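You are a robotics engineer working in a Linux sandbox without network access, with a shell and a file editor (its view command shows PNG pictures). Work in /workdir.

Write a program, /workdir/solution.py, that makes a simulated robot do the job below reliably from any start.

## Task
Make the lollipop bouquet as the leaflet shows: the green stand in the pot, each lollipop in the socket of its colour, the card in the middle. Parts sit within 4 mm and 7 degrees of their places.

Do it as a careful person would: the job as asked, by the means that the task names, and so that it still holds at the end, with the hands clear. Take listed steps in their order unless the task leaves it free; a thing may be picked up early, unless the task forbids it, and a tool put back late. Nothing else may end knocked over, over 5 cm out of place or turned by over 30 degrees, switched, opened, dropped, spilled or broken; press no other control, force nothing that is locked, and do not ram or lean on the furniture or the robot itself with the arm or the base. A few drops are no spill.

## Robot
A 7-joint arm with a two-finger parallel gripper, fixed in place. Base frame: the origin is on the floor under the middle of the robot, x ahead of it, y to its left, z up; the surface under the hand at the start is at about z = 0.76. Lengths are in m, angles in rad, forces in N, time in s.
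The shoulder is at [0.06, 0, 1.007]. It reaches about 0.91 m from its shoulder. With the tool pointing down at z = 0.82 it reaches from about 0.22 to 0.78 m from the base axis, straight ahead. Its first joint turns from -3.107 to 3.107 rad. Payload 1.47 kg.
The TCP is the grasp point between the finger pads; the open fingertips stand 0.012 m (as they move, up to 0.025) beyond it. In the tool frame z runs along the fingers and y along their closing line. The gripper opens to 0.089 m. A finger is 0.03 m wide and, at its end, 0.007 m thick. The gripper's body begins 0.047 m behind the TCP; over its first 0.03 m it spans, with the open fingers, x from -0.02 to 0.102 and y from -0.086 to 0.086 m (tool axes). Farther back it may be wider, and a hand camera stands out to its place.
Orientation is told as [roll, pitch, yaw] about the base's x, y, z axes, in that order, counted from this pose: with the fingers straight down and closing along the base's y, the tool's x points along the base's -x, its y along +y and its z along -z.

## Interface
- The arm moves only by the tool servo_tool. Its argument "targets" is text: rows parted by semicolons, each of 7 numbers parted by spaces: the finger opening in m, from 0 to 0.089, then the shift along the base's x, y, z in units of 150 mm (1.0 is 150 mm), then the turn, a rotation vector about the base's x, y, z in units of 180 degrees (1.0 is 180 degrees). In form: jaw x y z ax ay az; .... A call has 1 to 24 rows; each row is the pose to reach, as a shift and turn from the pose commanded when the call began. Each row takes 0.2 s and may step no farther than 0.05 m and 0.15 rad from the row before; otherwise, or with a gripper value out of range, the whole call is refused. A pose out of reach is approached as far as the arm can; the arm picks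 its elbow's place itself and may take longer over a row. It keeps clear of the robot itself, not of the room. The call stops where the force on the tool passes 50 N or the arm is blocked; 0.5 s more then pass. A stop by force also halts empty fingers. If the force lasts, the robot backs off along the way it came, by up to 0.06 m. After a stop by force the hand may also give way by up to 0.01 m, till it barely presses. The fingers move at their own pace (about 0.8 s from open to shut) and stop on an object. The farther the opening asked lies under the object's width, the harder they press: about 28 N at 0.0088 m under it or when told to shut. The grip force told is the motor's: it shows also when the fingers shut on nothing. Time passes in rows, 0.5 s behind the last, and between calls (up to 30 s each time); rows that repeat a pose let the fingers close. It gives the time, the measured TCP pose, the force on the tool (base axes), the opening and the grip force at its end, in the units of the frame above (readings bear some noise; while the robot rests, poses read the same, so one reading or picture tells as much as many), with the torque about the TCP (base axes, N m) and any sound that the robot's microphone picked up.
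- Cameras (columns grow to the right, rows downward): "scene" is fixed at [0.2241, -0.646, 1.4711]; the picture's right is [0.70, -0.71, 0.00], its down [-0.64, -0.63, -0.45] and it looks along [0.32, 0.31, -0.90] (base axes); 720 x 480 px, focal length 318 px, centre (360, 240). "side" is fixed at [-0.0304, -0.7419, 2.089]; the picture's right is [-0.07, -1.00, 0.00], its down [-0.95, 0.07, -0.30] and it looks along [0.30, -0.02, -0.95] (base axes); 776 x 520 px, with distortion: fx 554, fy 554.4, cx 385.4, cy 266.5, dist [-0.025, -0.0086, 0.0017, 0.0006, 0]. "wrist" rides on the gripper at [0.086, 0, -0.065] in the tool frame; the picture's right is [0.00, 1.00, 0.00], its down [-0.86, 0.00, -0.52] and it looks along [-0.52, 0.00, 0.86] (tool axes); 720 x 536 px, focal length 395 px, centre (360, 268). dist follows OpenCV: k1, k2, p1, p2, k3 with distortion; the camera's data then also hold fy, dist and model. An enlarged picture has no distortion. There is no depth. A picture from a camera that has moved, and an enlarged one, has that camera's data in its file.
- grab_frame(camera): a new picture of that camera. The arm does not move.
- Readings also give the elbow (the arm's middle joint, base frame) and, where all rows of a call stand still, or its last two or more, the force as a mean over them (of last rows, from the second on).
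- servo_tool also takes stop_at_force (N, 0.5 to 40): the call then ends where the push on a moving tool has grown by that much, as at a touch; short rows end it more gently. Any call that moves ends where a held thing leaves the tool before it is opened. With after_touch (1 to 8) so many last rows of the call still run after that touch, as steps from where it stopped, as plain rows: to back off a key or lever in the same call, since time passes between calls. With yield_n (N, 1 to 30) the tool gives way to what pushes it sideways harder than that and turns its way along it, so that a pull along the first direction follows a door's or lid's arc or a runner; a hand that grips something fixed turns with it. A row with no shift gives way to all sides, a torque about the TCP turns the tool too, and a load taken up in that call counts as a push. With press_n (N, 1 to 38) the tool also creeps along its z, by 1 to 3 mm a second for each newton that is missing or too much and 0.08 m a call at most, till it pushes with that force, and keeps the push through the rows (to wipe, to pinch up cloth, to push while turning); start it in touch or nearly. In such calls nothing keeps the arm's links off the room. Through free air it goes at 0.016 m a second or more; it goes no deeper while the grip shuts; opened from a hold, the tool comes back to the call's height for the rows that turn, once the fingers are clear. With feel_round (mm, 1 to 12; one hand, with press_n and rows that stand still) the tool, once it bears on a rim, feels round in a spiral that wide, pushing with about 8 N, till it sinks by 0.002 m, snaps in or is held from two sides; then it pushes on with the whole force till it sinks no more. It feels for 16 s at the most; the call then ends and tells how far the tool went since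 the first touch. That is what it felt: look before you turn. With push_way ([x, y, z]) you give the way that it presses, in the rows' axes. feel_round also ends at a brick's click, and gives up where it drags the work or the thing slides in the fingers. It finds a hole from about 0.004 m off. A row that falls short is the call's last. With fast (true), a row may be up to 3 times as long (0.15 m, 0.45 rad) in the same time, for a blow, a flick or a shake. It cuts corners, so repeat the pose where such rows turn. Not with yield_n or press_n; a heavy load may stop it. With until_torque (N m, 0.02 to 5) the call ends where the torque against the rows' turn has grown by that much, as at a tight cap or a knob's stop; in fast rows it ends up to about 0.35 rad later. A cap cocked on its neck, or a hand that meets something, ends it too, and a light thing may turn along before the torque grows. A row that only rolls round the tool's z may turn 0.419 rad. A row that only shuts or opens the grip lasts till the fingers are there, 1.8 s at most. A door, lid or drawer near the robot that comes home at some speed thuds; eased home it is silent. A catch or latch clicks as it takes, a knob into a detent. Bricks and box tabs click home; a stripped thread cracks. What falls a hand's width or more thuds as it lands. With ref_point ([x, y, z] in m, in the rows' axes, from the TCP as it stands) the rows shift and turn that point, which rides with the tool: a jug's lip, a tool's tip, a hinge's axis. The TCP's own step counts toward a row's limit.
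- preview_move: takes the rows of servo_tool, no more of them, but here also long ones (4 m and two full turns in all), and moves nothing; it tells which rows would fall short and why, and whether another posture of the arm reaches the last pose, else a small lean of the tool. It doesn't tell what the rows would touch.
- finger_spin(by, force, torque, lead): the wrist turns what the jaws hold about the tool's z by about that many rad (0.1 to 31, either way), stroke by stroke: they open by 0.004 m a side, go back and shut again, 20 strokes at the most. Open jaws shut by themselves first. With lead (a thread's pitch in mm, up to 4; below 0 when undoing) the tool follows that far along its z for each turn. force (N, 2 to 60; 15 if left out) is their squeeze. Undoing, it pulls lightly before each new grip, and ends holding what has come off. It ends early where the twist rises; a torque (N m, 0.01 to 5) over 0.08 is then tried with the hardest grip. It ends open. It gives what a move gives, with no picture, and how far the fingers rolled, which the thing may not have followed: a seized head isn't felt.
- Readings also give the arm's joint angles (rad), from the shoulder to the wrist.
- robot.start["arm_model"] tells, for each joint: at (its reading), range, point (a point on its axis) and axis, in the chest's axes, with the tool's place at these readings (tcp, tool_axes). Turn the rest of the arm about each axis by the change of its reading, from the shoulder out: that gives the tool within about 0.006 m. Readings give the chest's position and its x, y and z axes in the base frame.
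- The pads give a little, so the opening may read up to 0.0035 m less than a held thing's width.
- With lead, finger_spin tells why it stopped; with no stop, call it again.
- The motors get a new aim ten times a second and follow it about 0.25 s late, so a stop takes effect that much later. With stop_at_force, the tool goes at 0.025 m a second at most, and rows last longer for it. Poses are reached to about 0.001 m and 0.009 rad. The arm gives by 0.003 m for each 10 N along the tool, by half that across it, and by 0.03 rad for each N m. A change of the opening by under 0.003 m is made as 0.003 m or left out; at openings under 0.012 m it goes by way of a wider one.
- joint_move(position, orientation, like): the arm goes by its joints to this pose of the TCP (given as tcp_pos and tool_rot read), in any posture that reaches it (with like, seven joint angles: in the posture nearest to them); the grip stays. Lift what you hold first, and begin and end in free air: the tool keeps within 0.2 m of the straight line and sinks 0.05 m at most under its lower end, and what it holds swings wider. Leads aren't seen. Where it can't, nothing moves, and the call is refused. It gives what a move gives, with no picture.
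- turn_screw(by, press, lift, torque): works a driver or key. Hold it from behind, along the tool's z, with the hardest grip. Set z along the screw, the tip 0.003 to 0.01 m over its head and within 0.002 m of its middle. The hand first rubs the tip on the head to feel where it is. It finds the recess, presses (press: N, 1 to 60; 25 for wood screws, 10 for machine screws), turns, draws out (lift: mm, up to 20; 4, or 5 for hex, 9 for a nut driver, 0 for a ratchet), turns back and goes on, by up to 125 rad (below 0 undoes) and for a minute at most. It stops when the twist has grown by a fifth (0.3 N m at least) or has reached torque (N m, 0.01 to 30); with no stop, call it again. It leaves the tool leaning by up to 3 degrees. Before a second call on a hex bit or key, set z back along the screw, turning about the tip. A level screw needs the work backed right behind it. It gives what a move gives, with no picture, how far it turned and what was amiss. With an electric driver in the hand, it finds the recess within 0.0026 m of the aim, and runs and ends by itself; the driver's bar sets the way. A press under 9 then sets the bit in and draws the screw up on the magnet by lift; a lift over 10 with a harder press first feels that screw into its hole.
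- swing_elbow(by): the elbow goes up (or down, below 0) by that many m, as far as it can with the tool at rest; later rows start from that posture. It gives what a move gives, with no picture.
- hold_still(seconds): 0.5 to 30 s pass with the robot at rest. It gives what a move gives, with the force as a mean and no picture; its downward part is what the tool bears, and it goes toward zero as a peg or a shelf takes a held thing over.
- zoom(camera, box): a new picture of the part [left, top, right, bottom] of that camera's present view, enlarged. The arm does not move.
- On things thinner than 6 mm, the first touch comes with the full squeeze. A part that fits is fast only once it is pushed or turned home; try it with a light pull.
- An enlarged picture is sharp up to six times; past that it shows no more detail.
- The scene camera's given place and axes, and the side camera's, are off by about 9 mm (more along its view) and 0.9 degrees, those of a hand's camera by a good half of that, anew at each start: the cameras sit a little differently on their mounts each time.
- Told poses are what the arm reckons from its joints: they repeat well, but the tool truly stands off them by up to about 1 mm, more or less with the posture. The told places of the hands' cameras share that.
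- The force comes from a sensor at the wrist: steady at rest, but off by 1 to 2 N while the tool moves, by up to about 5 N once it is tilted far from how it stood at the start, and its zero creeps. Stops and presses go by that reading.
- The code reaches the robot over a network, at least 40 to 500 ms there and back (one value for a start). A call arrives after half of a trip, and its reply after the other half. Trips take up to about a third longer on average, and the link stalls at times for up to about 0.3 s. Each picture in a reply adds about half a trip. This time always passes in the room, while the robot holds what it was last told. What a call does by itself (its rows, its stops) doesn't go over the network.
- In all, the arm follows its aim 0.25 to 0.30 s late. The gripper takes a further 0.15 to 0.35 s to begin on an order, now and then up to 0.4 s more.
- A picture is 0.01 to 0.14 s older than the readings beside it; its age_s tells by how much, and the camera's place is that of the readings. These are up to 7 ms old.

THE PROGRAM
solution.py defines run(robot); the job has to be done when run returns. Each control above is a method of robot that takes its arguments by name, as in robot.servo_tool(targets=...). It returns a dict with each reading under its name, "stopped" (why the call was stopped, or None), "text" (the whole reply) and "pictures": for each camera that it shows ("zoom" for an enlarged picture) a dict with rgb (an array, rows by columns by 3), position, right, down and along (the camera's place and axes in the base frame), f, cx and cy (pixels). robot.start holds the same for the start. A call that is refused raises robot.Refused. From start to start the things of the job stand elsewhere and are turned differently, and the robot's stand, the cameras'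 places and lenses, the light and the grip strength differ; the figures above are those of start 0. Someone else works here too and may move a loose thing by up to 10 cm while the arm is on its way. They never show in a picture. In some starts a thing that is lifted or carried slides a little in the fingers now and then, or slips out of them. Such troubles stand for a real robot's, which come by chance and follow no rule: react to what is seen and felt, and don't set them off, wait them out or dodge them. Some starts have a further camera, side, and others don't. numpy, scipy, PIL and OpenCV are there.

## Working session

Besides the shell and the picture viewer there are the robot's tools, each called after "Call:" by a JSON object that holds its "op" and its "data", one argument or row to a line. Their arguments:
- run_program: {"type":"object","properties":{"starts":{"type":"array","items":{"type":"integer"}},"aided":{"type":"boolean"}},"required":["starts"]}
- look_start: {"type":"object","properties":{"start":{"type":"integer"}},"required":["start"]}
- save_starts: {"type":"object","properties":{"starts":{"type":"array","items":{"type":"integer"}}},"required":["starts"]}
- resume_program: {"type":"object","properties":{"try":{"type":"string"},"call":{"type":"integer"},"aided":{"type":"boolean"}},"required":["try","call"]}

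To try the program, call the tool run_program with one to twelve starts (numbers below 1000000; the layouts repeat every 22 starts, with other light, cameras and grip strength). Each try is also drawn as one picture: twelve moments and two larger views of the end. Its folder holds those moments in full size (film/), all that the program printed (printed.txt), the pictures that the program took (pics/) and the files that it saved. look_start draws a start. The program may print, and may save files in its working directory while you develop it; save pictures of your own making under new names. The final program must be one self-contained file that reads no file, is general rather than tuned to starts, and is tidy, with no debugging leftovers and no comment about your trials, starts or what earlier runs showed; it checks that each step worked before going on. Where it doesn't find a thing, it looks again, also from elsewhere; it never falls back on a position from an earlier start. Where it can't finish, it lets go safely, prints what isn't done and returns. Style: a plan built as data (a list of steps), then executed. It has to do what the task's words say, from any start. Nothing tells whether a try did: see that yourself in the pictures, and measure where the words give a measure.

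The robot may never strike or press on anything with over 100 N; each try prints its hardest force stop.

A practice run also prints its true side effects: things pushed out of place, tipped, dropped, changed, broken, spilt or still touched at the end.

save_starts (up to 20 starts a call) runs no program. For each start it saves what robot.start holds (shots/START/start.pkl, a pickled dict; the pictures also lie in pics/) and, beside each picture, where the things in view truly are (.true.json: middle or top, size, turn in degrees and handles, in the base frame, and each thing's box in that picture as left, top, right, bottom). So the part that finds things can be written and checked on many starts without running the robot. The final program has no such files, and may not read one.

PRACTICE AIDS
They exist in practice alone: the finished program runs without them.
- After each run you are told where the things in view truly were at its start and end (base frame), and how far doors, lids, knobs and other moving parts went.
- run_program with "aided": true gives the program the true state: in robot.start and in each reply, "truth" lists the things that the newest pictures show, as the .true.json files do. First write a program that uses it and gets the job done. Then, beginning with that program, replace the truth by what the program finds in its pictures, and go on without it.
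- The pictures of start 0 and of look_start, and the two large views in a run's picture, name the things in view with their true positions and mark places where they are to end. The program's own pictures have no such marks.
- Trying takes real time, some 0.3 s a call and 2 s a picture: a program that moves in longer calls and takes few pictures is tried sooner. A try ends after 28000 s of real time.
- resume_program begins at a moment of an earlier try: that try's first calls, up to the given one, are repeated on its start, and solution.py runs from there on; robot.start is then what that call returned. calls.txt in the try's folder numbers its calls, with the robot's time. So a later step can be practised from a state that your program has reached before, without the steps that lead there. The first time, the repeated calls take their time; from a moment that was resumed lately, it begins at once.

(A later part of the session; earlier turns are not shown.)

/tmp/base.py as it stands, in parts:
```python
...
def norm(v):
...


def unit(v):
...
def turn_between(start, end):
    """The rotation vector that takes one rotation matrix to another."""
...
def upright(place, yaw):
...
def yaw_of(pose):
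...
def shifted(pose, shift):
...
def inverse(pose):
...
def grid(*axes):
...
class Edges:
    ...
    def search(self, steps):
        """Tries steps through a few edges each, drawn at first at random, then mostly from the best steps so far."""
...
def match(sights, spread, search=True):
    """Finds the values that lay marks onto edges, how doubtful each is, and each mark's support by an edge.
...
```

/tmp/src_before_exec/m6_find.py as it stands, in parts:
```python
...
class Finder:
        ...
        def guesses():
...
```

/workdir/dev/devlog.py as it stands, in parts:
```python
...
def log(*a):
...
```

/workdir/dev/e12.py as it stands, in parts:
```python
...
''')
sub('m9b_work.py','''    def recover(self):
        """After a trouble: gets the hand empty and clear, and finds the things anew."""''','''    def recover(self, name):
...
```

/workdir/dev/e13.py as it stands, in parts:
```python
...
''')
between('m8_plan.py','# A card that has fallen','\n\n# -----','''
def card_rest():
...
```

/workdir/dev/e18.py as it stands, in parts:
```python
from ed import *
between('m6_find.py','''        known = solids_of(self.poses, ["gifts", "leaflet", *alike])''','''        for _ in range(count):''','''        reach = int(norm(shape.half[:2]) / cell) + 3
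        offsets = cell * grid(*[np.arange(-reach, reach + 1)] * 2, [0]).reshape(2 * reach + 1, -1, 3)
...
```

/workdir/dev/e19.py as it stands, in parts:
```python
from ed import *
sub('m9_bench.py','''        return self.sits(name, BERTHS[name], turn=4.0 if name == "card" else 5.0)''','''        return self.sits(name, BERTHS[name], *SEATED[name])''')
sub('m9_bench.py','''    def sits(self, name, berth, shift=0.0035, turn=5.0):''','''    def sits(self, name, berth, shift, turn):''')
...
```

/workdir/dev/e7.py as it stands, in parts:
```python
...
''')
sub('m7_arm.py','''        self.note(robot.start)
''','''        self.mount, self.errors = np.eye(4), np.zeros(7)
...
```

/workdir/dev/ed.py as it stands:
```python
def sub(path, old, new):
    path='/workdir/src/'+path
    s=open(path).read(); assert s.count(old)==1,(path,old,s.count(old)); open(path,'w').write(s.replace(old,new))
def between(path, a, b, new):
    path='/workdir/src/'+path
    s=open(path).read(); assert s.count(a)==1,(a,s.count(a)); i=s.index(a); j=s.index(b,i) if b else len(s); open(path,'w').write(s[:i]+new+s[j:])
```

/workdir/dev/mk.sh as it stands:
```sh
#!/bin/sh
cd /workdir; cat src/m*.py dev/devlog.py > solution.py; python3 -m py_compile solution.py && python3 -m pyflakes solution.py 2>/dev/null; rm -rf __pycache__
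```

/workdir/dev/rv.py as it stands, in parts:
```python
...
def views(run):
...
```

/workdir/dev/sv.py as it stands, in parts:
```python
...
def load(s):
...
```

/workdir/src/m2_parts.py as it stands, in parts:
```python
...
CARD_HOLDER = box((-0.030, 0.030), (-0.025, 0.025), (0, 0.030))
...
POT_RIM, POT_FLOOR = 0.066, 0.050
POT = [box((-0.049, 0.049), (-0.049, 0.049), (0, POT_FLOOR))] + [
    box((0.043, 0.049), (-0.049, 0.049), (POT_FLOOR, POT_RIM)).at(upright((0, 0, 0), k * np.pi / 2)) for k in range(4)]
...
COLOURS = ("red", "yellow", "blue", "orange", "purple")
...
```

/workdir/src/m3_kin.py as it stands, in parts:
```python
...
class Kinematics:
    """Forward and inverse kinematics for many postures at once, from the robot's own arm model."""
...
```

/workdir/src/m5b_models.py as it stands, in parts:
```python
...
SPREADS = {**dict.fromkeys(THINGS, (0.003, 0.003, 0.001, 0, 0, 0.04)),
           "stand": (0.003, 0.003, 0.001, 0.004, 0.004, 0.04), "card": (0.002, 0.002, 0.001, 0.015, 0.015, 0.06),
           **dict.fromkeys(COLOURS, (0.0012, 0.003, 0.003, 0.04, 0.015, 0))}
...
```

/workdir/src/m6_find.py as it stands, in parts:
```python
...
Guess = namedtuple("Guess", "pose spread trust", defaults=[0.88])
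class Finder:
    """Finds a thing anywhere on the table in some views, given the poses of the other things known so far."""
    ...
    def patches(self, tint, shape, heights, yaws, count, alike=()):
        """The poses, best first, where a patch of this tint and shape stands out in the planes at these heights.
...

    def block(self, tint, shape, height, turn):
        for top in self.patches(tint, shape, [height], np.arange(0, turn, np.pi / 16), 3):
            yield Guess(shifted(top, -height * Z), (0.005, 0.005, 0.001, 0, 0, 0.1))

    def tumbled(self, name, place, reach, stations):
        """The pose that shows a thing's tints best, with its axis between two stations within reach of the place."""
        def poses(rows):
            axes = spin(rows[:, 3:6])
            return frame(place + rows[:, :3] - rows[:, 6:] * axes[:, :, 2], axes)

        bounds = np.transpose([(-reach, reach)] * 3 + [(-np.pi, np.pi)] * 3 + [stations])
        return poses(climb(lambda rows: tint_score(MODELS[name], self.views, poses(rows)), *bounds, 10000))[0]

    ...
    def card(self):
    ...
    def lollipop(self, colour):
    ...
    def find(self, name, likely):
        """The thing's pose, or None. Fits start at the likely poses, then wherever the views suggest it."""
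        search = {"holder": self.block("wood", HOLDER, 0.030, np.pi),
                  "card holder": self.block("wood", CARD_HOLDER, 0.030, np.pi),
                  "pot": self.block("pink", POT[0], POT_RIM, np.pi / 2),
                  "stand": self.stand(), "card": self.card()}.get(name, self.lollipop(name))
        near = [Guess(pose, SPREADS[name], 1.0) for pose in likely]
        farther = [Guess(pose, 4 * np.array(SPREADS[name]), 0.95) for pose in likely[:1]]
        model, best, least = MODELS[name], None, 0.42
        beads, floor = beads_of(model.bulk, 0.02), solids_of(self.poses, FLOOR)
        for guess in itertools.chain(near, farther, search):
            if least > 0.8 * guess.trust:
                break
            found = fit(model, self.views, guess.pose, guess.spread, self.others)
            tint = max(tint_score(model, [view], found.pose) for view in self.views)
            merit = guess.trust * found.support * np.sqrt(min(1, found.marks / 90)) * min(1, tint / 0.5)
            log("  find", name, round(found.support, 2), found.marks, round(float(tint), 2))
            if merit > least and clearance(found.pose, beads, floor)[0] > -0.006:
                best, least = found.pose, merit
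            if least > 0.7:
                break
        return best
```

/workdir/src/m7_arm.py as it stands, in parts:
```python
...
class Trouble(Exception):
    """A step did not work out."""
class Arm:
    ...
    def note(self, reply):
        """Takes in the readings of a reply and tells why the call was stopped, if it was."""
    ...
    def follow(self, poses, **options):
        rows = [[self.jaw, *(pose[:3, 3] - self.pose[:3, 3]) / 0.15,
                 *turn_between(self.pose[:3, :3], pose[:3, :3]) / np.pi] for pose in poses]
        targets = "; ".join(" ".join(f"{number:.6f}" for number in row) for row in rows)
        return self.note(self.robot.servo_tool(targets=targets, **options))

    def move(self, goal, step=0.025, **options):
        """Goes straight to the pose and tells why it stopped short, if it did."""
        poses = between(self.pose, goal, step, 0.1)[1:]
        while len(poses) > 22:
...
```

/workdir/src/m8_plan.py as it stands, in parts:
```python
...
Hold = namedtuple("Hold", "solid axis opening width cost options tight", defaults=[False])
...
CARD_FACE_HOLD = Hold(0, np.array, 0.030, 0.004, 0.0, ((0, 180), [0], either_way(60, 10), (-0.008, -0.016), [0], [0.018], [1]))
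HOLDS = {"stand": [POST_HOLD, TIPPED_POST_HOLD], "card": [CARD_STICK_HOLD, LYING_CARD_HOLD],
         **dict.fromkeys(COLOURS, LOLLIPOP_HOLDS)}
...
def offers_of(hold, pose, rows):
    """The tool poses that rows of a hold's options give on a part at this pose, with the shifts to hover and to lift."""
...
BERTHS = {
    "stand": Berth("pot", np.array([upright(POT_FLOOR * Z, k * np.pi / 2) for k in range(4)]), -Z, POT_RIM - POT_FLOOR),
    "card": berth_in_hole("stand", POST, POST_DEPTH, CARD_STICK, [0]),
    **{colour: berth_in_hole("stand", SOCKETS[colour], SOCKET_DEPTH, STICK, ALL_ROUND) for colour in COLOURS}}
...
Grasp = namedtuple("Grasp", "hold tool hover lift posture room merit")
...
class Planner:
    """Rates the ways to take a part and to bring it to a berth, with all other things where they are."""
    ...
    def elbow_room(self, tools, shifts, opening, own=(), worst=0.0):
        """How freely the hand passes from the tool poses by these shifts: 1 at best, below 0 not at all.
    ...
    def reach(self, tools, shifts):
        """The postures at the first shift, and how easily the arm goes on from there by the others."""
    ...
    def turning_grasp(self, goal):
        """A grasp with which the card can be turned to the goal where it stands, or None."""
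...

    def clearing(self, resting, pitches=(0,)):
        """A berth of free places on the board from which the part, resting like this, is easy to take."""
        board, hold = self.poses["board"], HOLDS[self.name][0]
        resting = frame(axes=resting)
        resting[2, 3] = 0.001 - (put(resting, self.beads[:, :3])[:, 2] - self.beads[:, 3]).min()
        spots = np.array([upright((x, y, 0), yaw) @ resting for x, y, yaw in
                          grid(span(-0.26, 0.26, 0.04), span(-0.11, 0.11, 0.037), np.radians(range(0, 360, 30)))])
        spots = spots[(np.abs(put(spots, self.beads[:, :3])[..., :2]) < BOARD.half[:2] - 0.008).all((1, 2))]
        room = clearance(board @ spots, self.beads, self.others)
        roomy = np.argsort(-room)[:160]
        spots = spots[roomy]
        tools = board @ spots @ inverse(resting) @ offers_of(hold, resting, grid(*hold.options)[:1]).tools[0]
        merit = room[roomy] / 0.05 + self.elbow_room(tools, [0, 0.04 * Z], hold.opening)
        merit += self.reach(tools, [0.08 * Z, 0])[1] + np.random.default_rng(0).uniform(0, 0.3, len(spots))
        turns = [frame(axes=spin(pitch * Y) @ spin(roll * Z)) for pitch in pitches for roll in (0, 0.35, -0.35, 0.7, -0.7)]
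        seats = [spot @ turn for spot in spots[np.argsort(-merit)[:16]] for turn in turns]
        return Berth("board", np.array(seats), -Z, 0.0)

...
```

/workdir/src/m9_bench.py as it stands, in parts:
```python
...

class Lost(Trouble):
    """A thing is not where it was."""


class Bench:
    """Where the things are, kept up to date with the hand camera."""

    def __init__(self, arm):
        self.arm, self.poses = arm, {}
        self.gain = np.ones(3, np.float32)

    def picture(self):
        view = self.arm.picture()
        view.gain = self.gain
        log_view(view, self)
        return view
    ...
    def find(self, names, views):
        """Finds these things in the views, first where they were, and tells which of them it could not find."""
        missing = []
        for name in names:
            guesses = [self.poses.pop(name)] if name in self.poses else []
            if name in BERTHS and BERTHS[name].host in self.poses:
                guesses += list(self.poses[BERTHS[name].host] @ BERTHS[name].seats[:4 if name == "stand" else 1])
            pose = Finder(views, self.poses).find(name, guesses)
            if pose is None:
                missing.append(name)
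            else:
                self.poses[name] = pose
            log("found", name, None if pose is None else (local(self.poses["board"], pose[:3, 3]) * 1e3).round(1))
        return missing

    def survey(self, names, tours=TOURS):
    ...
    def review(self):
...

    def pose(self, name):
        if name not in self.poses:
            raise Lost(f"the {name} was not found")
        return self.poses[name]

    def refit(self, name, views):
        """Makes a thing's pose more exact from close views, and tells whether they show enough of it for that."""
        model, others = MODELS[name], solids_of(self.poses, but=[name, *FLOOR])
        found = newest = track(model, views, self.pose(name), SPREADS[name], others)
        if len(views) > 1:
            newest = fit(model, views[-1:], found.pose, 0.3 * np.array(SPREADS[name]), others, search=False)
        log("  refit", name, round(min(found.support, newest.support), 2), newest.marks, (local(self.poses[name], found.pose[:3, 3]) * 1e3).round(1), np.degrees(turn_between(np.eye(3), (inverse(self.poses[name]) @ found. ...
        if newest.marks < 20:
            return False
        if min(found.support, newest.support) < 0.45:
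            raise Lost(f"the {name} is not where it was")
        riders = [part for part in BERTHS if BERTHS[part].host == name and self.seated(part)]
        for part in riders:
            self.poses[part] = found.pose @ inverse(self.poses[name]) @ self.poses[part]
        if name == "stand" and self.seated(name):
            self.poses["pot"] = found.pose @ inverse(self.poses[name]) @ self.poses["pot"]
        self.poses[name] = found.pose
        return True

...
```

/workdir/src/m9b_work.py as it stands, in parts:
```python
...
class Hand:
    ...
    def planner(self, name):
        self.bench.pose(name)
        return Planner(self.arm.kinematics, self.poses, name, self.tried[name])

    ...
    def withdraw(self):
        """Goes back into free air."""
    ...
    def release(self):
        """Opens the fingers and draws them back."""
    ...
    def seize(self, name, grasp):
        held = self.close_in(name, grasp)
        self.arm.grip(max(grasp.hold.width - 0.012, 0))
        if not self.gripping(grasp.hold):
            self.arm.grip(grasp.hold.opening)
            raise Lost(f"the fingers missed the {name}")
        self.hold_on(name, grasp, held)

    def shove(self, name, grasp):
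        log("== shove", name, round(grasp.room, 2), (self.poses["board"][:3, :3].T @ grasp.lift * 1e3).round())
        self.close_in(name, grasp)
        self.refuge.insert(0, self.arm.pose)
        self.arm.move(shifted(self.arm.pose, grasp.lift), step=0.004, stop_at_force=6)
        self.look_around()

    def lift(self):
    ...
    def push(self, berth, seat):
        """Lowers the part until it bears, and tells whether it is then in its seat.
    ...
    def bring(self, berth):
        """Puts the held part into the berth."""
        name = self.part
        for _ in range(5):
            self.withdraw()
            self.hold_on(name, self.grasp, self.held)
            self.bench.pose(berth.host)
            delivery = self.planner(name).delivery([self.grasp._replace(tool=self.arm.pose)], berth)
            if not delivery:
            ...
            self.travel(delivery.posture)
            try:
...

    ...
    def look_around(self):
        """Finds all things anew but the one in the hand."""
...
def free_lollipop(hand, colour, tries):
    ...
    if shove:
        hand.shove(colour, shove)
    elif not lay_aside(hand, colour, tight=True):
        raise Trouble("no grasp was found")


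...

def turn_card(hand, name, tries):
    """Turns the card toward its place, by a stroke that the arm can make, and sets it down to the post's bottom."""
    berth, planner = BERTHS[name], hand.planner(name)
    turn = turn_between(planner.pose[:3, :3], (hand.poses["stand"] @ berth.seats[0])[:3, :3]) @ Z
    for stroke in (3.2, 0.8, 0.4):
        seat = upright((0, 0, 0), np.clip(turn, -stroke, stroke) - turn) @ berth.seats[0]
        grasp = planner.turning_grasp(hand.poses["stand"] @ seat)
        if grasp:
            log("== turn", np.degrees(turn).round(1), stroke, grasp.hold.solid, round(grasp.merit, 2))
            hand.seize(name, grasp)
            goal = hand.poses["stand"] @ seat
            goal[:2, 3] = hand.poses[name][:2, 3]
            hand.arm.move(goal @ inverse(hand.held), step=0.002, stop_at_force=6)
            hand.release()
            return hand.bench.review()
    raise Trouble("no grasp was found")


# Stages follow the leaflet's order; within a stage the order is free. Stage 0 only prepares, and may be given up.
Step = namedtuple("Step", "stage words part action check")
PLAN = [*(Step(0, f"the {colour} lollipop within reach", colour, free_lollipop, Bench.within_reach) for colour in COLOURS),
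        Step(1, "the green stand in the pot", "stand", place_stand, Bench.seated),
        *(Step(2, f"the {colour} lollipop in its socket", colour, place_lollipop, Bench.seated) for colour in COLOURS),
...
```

```bash
cd /workdir/dev && cat > e20.py <<'E'
from ed import *
sub('m8_plan.py','''HOLDS = {"stand"''','''
# Two fingertips that are pushed against the card's face turn it until it lies flat against them.
CARD_PUSH = Hold(0, np.array, 0.030, 0.030, 0.0,
                 ((90, 270), [0], (30, 40, 20, 50, 60), (-0.004, -0.012), [-0.0148], [0.0230], [1]))
HOLDS = {"stand"''')
sub('m8_plan.py','''    def clearing(self, resting''','''    def turning_push(self, goal):
        """A push that turns the card to the goal where it stands, or None."""
        offers = offers_of(CARD_PUSH, goal, grid(*CARD_PUSH.options))
        pushes = 0.03 * unit(offers.tools[:, :3, 2] * [1, 1, 0])
        tools = shifted(offers.tools, -pushes)
        room = self.elbow_room(tools, [offers.hovers, offers.hovers / 2, 0, pushes / 2, pushes], CARD_PUSH.opening)
        postures, ease = self.reach(tools, [offers.hovers, 0, pushes])
        merit = np.minimum(room, ease)
        k = (merit - 0.2 * offers.costs).argmax()
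        if merit[k] <= 0:
            return None
        return Grasp(CARD_PUSH, tools[k], offers.hovers[k], pushes[k], postures[k], room[k], merit[k])

    def clearing(self, resting''')
sub('m9b_work.py','''        self.arm.move(shifted(self.arm.pose, grasp.lift), step=0.004, stop_at_force=6)
        self.look_around()
''','''        self.arm.move(shifted(self.arm.pose, grasp.lift), step=0.003, stop_at_force=6)
        self.withdraw()
''')
sub('m9b_work.py','''        hand.shove(colour, shove)
''','''        hand.shove(colour, shove)
        hand.look_around()
''')
between('m9b_work.py','''def turn_card(hand, name, tries):''','''# Stages follow''','''def turn_card(hand, name, tries):
    """Turns the card toward its place by a stroke that the arm can make: in the fingers, or else by a push."""
    berth, planner = BERTHS[name], hand.planner(name)
    turn = turn_between(planner.pose[:3, :3], (hand.poses["stand"] @ berth.seats[0])[:3, :3]) @ Z
    for stroke in (3.2, 1.2, 0.6, 0.3):
        seat = upright((0, 0, 0), np.clip(turn, -stroke, stroke) - turn) @ berth.seats[0]
        goal = hand.poses["stand"] @ seat
        if grasp := planner.turning_grasp(goal):
            log("== turn", np.degrees(turn).round(1), stroke, grasp.hold.solid, round(grasp.merit, 2))
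            hand.seize(name, grasp)
            goal[:2, 3] = hand.poses[name][:2, 3]
            hand.arm.move(goal @ inverse(hand.held), step=0.002, stop_at_force=6)
            hand.release()
            return hand.bench.review()
        if stroke < 0.7 and (push := planner.turning_push(goal)):
            log("== turn", np.degrees(turn).round(1), stroke, "push", round(push.merit, 2))
            hand.shove(name, push)
            return hand.bench.review()
    raise Trouble("no grasp was found")


''')
sub('m9_bench.py','''            if pose is None:
                missing.append(name)
            else:
                self.poses[name] = pose
''','''            if pose is None:
                missing.append(name)
            elif name == "card" and guesses and pose[:3, 1] @ guesses[0][:3, 1] < 0:
                self.poses[name] = pose @ upright((0, 0, 0), np.pi)
            else:
                self.poses[name] = pose
''')
E
python3 e20.py; cd ..; cat > dev/t25.py <<'E'
import sys; sys.path.insert(0,'/workdir/dev')
from rv import *
# which strokes can be made, for each turn of the card, in finished bouquets
for pat in sys.argv[1:]:
  for d in sorted(glob.glob('/workdir/runs/'+pat)):
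    run=d.split('/')[-1]; L,F=views(run); P=dict(L[-1]['poses'])
    kin=Kinematics(pickle.load(open('/workdir/shots/0/start.pkl','rb')))
    seat=P['stand']@BERTHS['card'].seats[0]; out=[]
    for a in range(-150,181,30):
        a=a or 8
        P['card']=P['stand']@upright((0,0,0),np.radians(a))@BERTHS['card'].seats[0]; pl=Planner(kin,P,'card'); turn=-np.radians(a); r='NONE'
        for stroke in (3.2,1.2,.6,.3):
            goal=P['stand']@upright((0,0,0),np.clip(turn,-stroke,stroke)-turn)@BERTHS['card'].seats[0]
            if pl.turning_grasp(goal): r=f'g{stroke}'; break
            if stroke<.7 and (p:=pl.turning_push(goal)): r=f'p{stroke}/{p.merit:.1f}'; break
        out.append(f'{a}:{r}')
    print(run,round(norm(P['pot'][:2,3]),2),' '.join(out),flush=True)
E
(python3 dev/t25.py '023_start5[145]' > /tmp/a.txt & python3 dev/t25.py '023_start4[58]' 020_start30 > /tmp/b.txt; wait); cat /tmp/a.txt /tmp/b.txt; grep -n "" runs/023_start54/calls.txt | sed -n '300,350p' | cut -c1-110
```

```text
023_start51 0.73 -150:g0.6 -120:g0.6 -90:p0.6/1.0 -60:p0.6/1.0 -30:g3.2 8:g3.2 30:g3.2 60:g3.2 90:g3.2 120:p0.6/1.0 150:p0.6/0.7 180:g0.6
023_start54 0.73 -150:g1.2 -120:g1.2 -90:g0.6 -60:p0.6/0.5 -30:p0.6/1.0 8:g3.2 30:g3.2 60:g3.2 90:g3.2 120:g3.2 150:p0.6/1.0 180:p0.6/0.3
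023_start55 0.61 -150:g3.2 -120:g3.2 -90:g3.2 -60:g3.2 -30:g3.2 8:g3.2 30:g3.2 60:g3.2 90:g3.2 120:g3.2 150:g3.2 180:g3.2
023_start45 0.67 -150:g1.2 -120:g1.2 -90:g1.2 -60:g0.6 -30:p0.6/0.8 8:g3.2 30:g3.2 60:g3.2 90:g3.2 120:g3.2 150:g3.2 180:p0.6/1.0
023_start48 0.64 -150:g3.2 -120:g3.2 -90:g3.2 -60:g3.2 -30:g3.2 8:g3.2 30:g3.2 60:g3.2 90:g3.2 120:g3.2 150:g3.2 180:g3.2
020_start30 0.65 -150:g3.2 -120:g3.2 -90:g3.2 -60:g3.2 -30:g3.2 8:g3.2 30:g3.2 60:g3.2 90:g3.2 120:g3.2 150:g3.2 180:g3.2
300:300 572.5 s joint_move
301:301 572.8 s grab_frame
302:302 575.3 s joint_move
303:303 577.8 s joint_move
304:304 578.0 s grab_frame
305:305 580.1 s joint_move
306:306 580.4 s grab_frame
307:307 595.3 s joint_move
308:308 597.4 s joint_move
309:309 599.3 s joint_move
310:310 601.4 s joint_move
311:311 601.6 s grab_frame
312:312 604.0 s joint_move
313:313 606.1 s joint_move
314:314 608.0 s joint_move
315:315 610.2 s joint_move
316:316 610.5 s grab_frame
317:317 612.5 s joint_move
318:318 614.4 s joint_move
319:319 614.6 s grab_frame
320:320 619.6 s joint_move
321:321 619.9 s grab_frame
322:322 622.5 s joint_move
323:323 624.5 s joint_move
324:324 624.8 s grab_frame
325:325 626.4 s joint_move
326:326 626.8 s grab_frame
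327:327 628.3 s joint_move
328:328 628.6 s grab_frame
329:329 631.0 s joint_move
330:330 633.5 s joint_move
331:331 633.7 s grab_frame
332:332 636.0 s joint_move
333:333 636.2 s grab_frame
334:334 643.2 s joint_move
335:335 645.2 s joint_move
336:336 647.2 s joint_move
337:337 649.3 s joint_move
338:338 649.6 s grab_frame
339:339 652.0 s joint_move
340:340 654.1 s joint_move
341:341 656.1 s joint_move
342:342 658.3 s joint_move
343:343 658.5 s grab_frame
344:344 660.5 s joint_move
345:345 662.2 s joint_move
346:346 662.5 s grab_frame
347:347 666.6 s joint_move
348:348 666.9 s grab_frame
349:349 668.7 s joint_move
350:350 670.7 s joint_move
```

```bash
cd /workdir/dev && cat > e21.py <<'E'
from ed import *
between('m9_bench.py','''            guesses = [self.poses.pop(name)] if name in self.poses else []''','''            log("found", name''','''            former = [self.poses.pop(name)] if name in self.poses else []
            seats = []
            if name in BERTHS and BERTHS[name].host in self.poses:
                seats = self.poses[BERTHS[name].host] @ BERTHS[name].seats[:4 if name == "stand" else 1]
            pose = Finder(views, self.poses).find(name, [*former, *seats])
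            if pose is None:
                missing.append(name)
                continue
            # The card's faces look alike; it is taken to have turned the shorter way.
            reversed_card = name == "card" and former and pose[:3, 1] @ former[0][:3, 1] < 0
            self.poses[name] = pose @ upright((0, 0, 0), np.pi) if reversed_card else pose
''')
E
python3 e21.py; cd ..; sh dev/mk.sh
```

```text
(no output)
```

Call:
{"op": "resume_program", "data": {
  "try": "023_start54",
  "call": 319
}}

```text
start 54: the program ran to its end; ended at 1601 s after 598 calls; force stops 0; side effects: none; picture: runs/024_start54/film.png
truly, at the start (base frame, m): pink flower pot middle [0.34, -0.641, 0.802], turned -35.0 degrees; green stand middle [0.35, -0.442, 0.801], turned -47.0 degrees; red lollipop middle [0.617, -0.421, 0.778], turned 145.0 degrees; yellow lollipop middle [0.311, -0.514, 0.781], turned -7.0 degrees; blue lollipop middle [0.515, -0.283, 0.778], turned -99.0 degrees; orange lollipop middle [0.416, -0.333, 0.775], turned 21.0 degrees; purple lollipop middle [0.436, -0.577, 0.778], turned -140.0 degrees; round greeting card middle [0.273, -0.741, 0.867], turned -135.0 degrees; grey work board middle [0.4, -0.527, 0.764], turned -135.0 degrees; lollipop holder middle [0.534, -0.392, 0.784], turned -135.0 degrees
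truly, at the end (base frame, m): pink flower pot middle [0.34, -0.641, 0.802], turned -35.0 degrees; green stand middle [0.34, -0.642, 0.851], turned -125.0 degrees; red lollipop middle [0.305, -0.617, 0.888], turned 98.0 degrees; yellow lollipop middle [0.307, -0.668, 0.888], turned -57.0 degrees; blue lollipop middle [0.354, -0.683, 0.888], turned 44.0 degrees; orange lollipop middle [0.383, -0.641, 0.888], turned -44.0 degrees; purple lollipop middle [0.353, -0.601, 0.888], turned -28.0 degrees; round greeting card middle [0.34, -0.642, 0.917], turned 10.0 degrees; card holder middle [0.272, -0.739, 0.784], turned -135.0 degrees; grey work board middle [0.4, -0.527, 0.764], turned -135.0 degrees; leaflet middle [0.587, -0.726, 0.893], turned -135.0 degrees; lollipop holder middle [0.534, -0.392, 0.784], turned -135.0 degrees
truly, parts that move: upper blank right front tab turns from 90 (shut) to 0 (open) degrees: -0 at the start, -0 to -0 on the way, -0 at the end; lower blank right front tab turns from 90 (shut) to 0 (open) degrees: -0 at the start, -0 to -0 on the way, -0 at the end
Trouble with the green stand in the pot: the pot was not found.
Trouble with the green stand in the pot: the pot was not found.
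Trouble with the green stand in the pot: the pot was not found.
Trouble with the green stand in the pot: the pot was not found.
Trouble with the green stand in the pot: the pot was not found.
Trouble with the green stand in the pot: the pot was not found.
Trouble with the green stand in the pot: the pot was not found.
Trouble with the green stand in the pot: the pot was not found.
Trouble with the green stand in the pot: the pot was not found.
Trouble with the green stand in the pot: the pot was not found.
Trouble with the green stand in the pot: the pot was not found.
Trouble with the green stand in the pot: the pot was not found.
Stopped: the pot was not found.
Not done: the green stand in the pot; the card facing the red lollipop.
```

```bash
cd /workdir && grep -v "^    \.\|track\|jump off\|route" runs/024_start54/log.txt | head -90 | cut -c1-120 | tr '\n' ';'; ls runs/024_start54/pics | head -3
```

```text
  picture 0;  picture 1;  picture 2;  picture 3;  picture 4;  picture 5;calibrated 0.91 [ 0.   0.3  1.1 -1.5 -0.2  1.2  0. ];  find holder 0.89 460 1.0;found holder [-190.1    0.1   -0.1];  find card holder 0.47 216 1.0;  find card holder 0.5 144 1.0;  find card holder 0.46 167 1.0;found card holder [-250.1   21.9    0. ];  find pot 0.13 747 0.24;  find pot 0.14 633 0.19;  find pot 0.17 683 0.3;  find stand 0.62 1024 0.73;  find stand 0.27 1023 0.75;  find stand 0.23 1012 0.36;  find stand 0.62 1024 0.73;  find stand 0.28 992 0.56;  find stand 0.42 1008 0.76;found stand [123.3  40.1  49.6];  find card 0.46 254 0.48;  find card 0.46 257 0.51;  find card 0.19 340 0.67;  find card 0.46 259 0.51;  find card 0.43 272 0.6;  find card 0.17 334 0.67;  find card 0.75 259 0.54;found card [123.8  40.3 210.7];  find red 0.78 291 0.88;found red [132.9 -16.9 164.9];  find yellow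 0.74 166 1.0;found yellow [180.4  34.  164.6];  find blue 0.78 244 1.0;found blue [148.6  92.  164.9];  find orange 0.73 292 0.82;found orange [ 81.   79.6 164.6];  find purple 0.78 313 1.0;found purple [ 71.6  13.1 164.3];  picture 6;  picture 7;  picture 8;  picture 9;  picture 10;  picture 11;  picture 12;  find pot 0.27 371 0.51;  find pot 0.2 401 0.55;  find pot 0.16 429 0.36;  picture 13;  picture 14;  picture 15;  picture 16;  picture 17;  picture 18;  find pot 0.11 463 0.33;  find pot 0.14 585 0.61;  find pot 0.14 407 0.13;Traceback (most recent call last):;  File "solution.py", line 1976, in execute;    step.action(hand, step.part, tries[step]);    ~~~~~~~~~~~^^^^^^^^^^^^^^^^^^^^^^^^^^^^^^;  File "solution.py", line 1899, in place_stand;    toward_back = (hand.bench.pose("pot") @ berth.seats)[:, :3, 1] @ hand.poses["board"][:3, 1];                   ~~~~~~~~~~~~~~~^^^^^^^;  File "solution.py", line 1561, in pose;    raise Lost(f"the {name} was not found");<run_path>.Lost: the pot was not found;;  picture 19;  picture 20;  picture 21;  picture 22;  picture 23;  picture 24;  find holder 0.89 467 1.0;found holder [-189.9    0.2    0.2];  find card holder 0.48 148 1.0;  find card holder 0.48 148 1.0;  find card holder 0.88 112 1.0;found card holder [239.7  60.2   0.6];  find pot 0.13 446 0.41;  find pot 0.19 652 0.33;  find pot 0.15 410 0.11;  find stand 0.78 689 0.74;found stand [123.2  39.8  50.3];  find card 0.78 242 0.53;found card [123.6  40.2 211.1];364_wrist.json
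364_wrist.png
366_wrist.json
```

```bash
cd /workdir/dev && cat > e22.py <<'E'
from ed import *
sub('m6_find.py','''    def block(self, tint, shape, height, turn):
        for top in self.patches(tint, shape, [height], np.arange(0, turn, np.pi / 16), 3):
''','''    def block(self, tint, shape, height, turn, alike=()):
        for top in self.patches(tint, shape, [height], np.arange(0, turn, np.pi / 16), 3, alike):
''')
sub('m6_find.py','''    def tumbled(self''','''    def pot(self):
        if "stand" in self.poses:
            stand = self.poses["stand"]
            yield Guess(upright(stand[:3, 3] - POT_FLOOR * Z, yaw_of(stand)), SPREADS["pot"])
        yield from self.block("pink", POT[0], POT_RIM, np.pi / 2)

    def tumbled(self''')
sub('m6_find.py','''                  "card holder": self.block("wood", CARD_HOLDER, 0.030, np.pi),
                  "pot": self.block("pink", POT[0], POT_RIM, np.pi / 2),
                  "stand": self.stand(), "card": self.card()}.get(name, self.lollipop(name))''','''                  "card holder": self.block("wood", CARD_HOLDER, 0.030, np.pi, alike=["holder"]),
                  "pot": self.pot(), "stand": self.stand(), "card": self.card()}.get(name, self.lollipop(name))''')
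E
python3 e22.py; cd ..; sh dev/mk.sh
```

```text
(no output)
```

Call:
{"op": "resume_program", "data": {
  "try": "023_start54",
  "call": 319
}}

```text
start 54: the program ran to its end; ended at 773 s after 86 calls; force stops 0; side effects: none; picture: runs/025_start54/film.png
truly, at the start (base frame, m): pink flower pot middle [0.34, -0.641, 0.802], turned -35.0 degrees; green stand middle [0.35, -0.442, 0.801], turned -47.0 degrees; red lollipop middle [0.617, -0.421, 0.778], turned 145.0 degrees; yellow lollipop middle [0.311, -0.514, 0.781], turned -7.0 degrees; blue lollipop middle [0.515, -0.283, 0.778], turned -99.0 degrees; orange lollipop middle [0.416, -0.333, 0.775], turned 21.0 degrees; purple lollipop middle [0.436, -0.577, 0.778], turned -140.0 degrees; round greeting card middle [0.273, -0.741, 0.867], turned -135.0 degrees; grey work board middle [0.4, -0.527, 0.764], turned -135.0 degrees; lollipop holder middle [0.534, -0.392, 0.784], turned -135.0 degrees
truly, at the end (base frame, m): pink flower pot middle [0.34, -0.641, 0.802], turned -35.0 degrees; green stand middle [0.34, -0.642, 0.851], turned -125.0 degrees; red lollipop middle [0.305, -0.617, 0.888], turned 98.0 degrees; yellow lollipop middle [0.307, -0.668, 0.888], turned -57.0 degrees; blue lollipop middle [0.354, -0.683, 0.888], turned 44.0 degrees; orange lollipop middle [0.383, -0.641, 0.888], turned -44.0 degrees; purple lollipop middle [0.353, -0.601, 0.888], turned -28.0 degrees; round greeting card middle [0.34, -0.642, 0.917], turned 55.0 degrees; card holder middle [0.272, -0.739, 0.784], turned -135.0 degrees; grey work board middle [0.4, -0.527, 0.764], turned -135.0 degrees; leaflet middle [0.587, -0.726, 0.893], turned -135.0 degrees
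truly, parts that move: upper blank right front tab turns from 90 (shut) to 0 (open) degrees: -0 at the start, -0 to -0 on the way, -0 at the end; lower blank right front tab turns from 90 (shut) to 0 (open) degrees: -0 at the start, -0 to -0 on the way, -0 at the end
The bouquet is done.
```

```bash
cd /workdir && grep -v "^    \.\|track\|jump off\|route\|  find\|picture" runs/025_start54/log.txt | cut -c1-120 | tr '\n' ';'
```

```text
calibrated 0.92 [ 0.  -0.9 -0.7 -0.5  0.1  0.1  0. ];found holder [-189.9   -0.     0.1];found card holder [240.   60.2   0.1];found stand [123.3  39.9  50.1];found card [123.8  40.  211.2];found red [133.2 -17.1 165. ];found yellow [180.3  33.6 165.2];found blue [148.7  91.5 165.6];found orange [ 81.2  79.  165.3];found purple [ 71.7  12.9 164.7];found pot [123.2  39.4  -0. ];== turn 44.4 0.6 push 1.0;== shove card 1.0 [ 0. 30.  0.];  refit card 0.83 82 [0.4 0.1 0.2] [0.1 0.  0.1];  refit card 0.81 59 [-0.  -0.2  0.1] [ 0. -0.  0.];  refit card 0.78 44 [ 0.2  0.1 -0.1] [ 0.  -0.   0.3];found pot [123.4  39.3   0.9];found stand [123.8  39.9  50.7];found card [123.9  41.8 211.5];found red [133.8 -17.1 165.3];found yellow [180.8  33.2 165.6];found blue [149.1  92.  165.2];found orange [ 81.6  79.3 165.4];found purple [ 72.   13.3 164.9];  seat card [ 0.4 -0.8 -0.3] [-1.1 -0.1 10.7];== turn 10.7 3.2 0 1.4;  refit card 0.85 85 [-0.2 -0.3 -0. ] [ 0.1 -0.  -0.1];  refit card 0.83 76 [-0.   0.1 -0.1] [-0.   0.1 -0. ];  refit card 0.72 74 [-1.8  0.1 -0.2] [-0.1 -0.3 -0. ];found pot [123.2  39.3   0.9];found stand [123.7  39.7  50.6];found card [124.   38.7 211.3];found red [133.8 -17.1 165.1];found yellow [180.7  33.2 165.6];found blue [149.1  92.  165. ];found orange [ 81.4  79.2 165.3];found purple [ 71.9  13.2 164.8];  seat card [ 0.4  0.5 -0.2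] [ 0.3  0.1 -0.1];
```

```bash
cd /workdir && cp -r src src_bak_025 && cd dev && cat > e23.py <<'E'
from ed import *
import re,glob
sub('m9_bench.py','''class Lost(Trouble):
    """A thing is not where it was."""

''','''class Lost(Trouble):
    """A thing is not where it was."""


def title(name):
    return f"the {name} lollipop" if name in COLOURS else f"the {name}"


class Poses(dict):
    """The poses of the things that have been found, by their names."""

    def __missing__(self, name):
        raise Lost(f"{title(name)} was not found")

''')
sub('m9_bench.py','self.arm, self.poses = arm, {}','self.arm, self.poses = arm, Poses()')
between('m9_bench.py','''    def pose(self, name):''','''    def refit(self''','')
sub('m9b_work.py','''        self.bench.pose(name)
        return Planner''','''        return Planner''')
sub('m9b_work.py','''            self.bench.pose(berth.host)
''','')
for f in ('m9_bench.py','m9b_work.py'):
    p='/workdir/src/'+f; s=open(p).read()
    s=re.sub(r'self\.bench\.pose\(([^()]*)\)',r'self.poses[\1]',s)
    s=re.sub(r'hand\.bench\.pose\(([^()]*)\)',r'hand.poses[\1]',s)
    s=re.sub(r'self\.pose\(([^()]*)\)',r'self.poses[\1]',s)
    s=re.sub(r'f"the \{(name|self\.part)\} (?!lollipop)',r'f"{title(\1)} ',s)
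    s=s.replace('f"the fingers missed the {name}"','f"the fingers missed {title(name)}"')
    open(p,'w').write(s)
sub('m7_arm.py','''        return self.note(self.robot.servo_tool(targets=targets, **options))
''','''        try:
            return self.note(self.robot.servo_tool(targets=targets, **options))
        except self.robot.Refused as refusal:
            return str(refusal)
''')
E
python3 e23.py; cd ..; grep -n "title(\|\.pose(" src/*.py; cat > dev/final.py <<'E'
"""Builds the tidy solution: the sources without their logging lines."""
import ast,glob,re,sys,collections
text=''.join(open(f).read() for f in sorted(glob.glob('/workdir/src/m*.py')))
lines=[l for l in text.split('\n') if not re.match(r'\s*log(_view|_seat)?\(',l)]
text='\n'.join(lines); tree=ast.parse(text)
assert not re.search(r'\blog\b|traceback|log_',text)
open(sys.argv[1],'w').write(text)
for i,l in enumerate(lines,1):
    if len(l)>120: print('long',i,len(l),l.strip()[:70])
    if l!=l.rstrip(): print('trail',i)
words=collections.Counter(re.findall(r'\w+',text))
for n in ast.walk(tree):
    names=[n.name] if isinstance(n,(ast.FunctionDef,ast.ClassDef)) else [n.id] if isinstance(n,ast.Name) and isinstance(n.ctx,ast.Store) else [n.attr] if isinstance(n,ast.Attribute) and isinstance(n.ctx,ast.Store) else [n.asname or n.name] if isinstance(n,ast.alias) else []
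    for m in names:
        if words[m]<2 and not m.startswith('_'): print('unused',m)
for f in ast.walk(tree):
    if isinstance(f,ast.FunctionDef):
        load={n.id for n in ast.walk(f) if isinstance(n,ast.Name) and isinstance(n.ctx,ast.Load)}
        for m in {n.id for n in ast.walk(f) if isinstance(n,ast.Name) and isinstance(n.ctx,ast.Store)}|{a.arg for a in f.args.args}:
            if m not in load and m not in('_','self'): print('unused local',f.name,m)
import builtins
defined={n.id for n in ast.walk(tree) if isinstance(n,ast.Name) and isinstance(n.ctx,ast.Store)}|{n.name for n in ast.walk(tree) if isinstance(n,(ast.FunctionDef,ast.ClassDef,ast.ExceptHandler))}|{n.arg for n in ast.walk(tree) if isinstance(n,ast.arg)}|{n.asname or n.name for n in ast.walk(tree) if isinstance(n,ast.alias)}|set(dir(builtins))
print('undefined',{n.id for n in ast.walk(tree) if isinstance(n,ast.Name)}-defined, len(lines),'lines')
E
python3 dev/final.py /tmp/final.py
```

```text
src/m9_bench.py:24:def title(name):
src/m9_bench.py:32:        raise Lost(f"{title(name)} was not found")
src/m9_bench.py:123:            raise Lost(f"{title(name)} is not where it was")
src/m9b_work.py:54:            raise Lost(f"{title(self.part)} left the fingers")
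src/m9b_work.py:64:            raise Trouble(f"{title(self.part)} does not show in the fingers")
src/m9b_work.py:82:                raise Lost(f"{title(name)} has moved")
src/m9b_work.py:98:            raise Lost(f"the fingers missed {title(name)}")
src/m9b_work.py:170:                raise Trouble(f"{title(name)} cannot be brought to its place as it is held")
src/m9b_work.py:179:        raise Trouble(f"{title(name)} does not go in")
long 713 121 marks = [oblong(0.0425, 0.0425, 0.006, 0.006), circle(POST[:3, 3], Z, 
long 1151 121 # the tool's azimuth, lean and slant about an axis in degrees, a stati
long 1152 121 # and whether the tool comes in along its own z (1) or from above (0).
long 1172 122 Hold(0, plumb, 0.046, 0.030, 0.0, (ALL_ROUND, (0, 8, -8), HEAD_SLANTS,
long 1188 122 (ALL_ROUND, [0], (35, 42, 28, 50, 58, 65), (0.066, 0.058, 0.050, 0.074
long 1193 127 CARD_FACE_HOLD = Hold(0, np.array, 0.030, 0.004, 0.0, ((0, 180), [0], 
long 1204 121 """The tool poses that rows of a hold's options give on a part at this
long 1312 129 merits = [offers.merits, 8 * ((normals * ways).sum(1) - 0.8), 100 * (H
long 1339 121 self.elbow_room(tools, [0], hold.width, own[:hold.solid] + own[hold.so
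long 1416 131 if min(self.elbow_room(path, [0], hold.opening).min(), self.kinematics
long 1447 123 turns = [frame(axes=spin(pitch * Y) @ spin(roll * Z)) for pitch in pit
long 1948 123 PLAN = [*(Step(0, f"the {colour} lollipop within reach", colour, free_
unused run
unused least_squares
unused rays
unused force
unused hy
unused local table_edges eye
unused local leaflet_edges eye
unused local insert_card tries
unused local turn_card tries
unused local beads hy
unused local offers costs
unused local offers lifts
undefined set() 1984 lines
```

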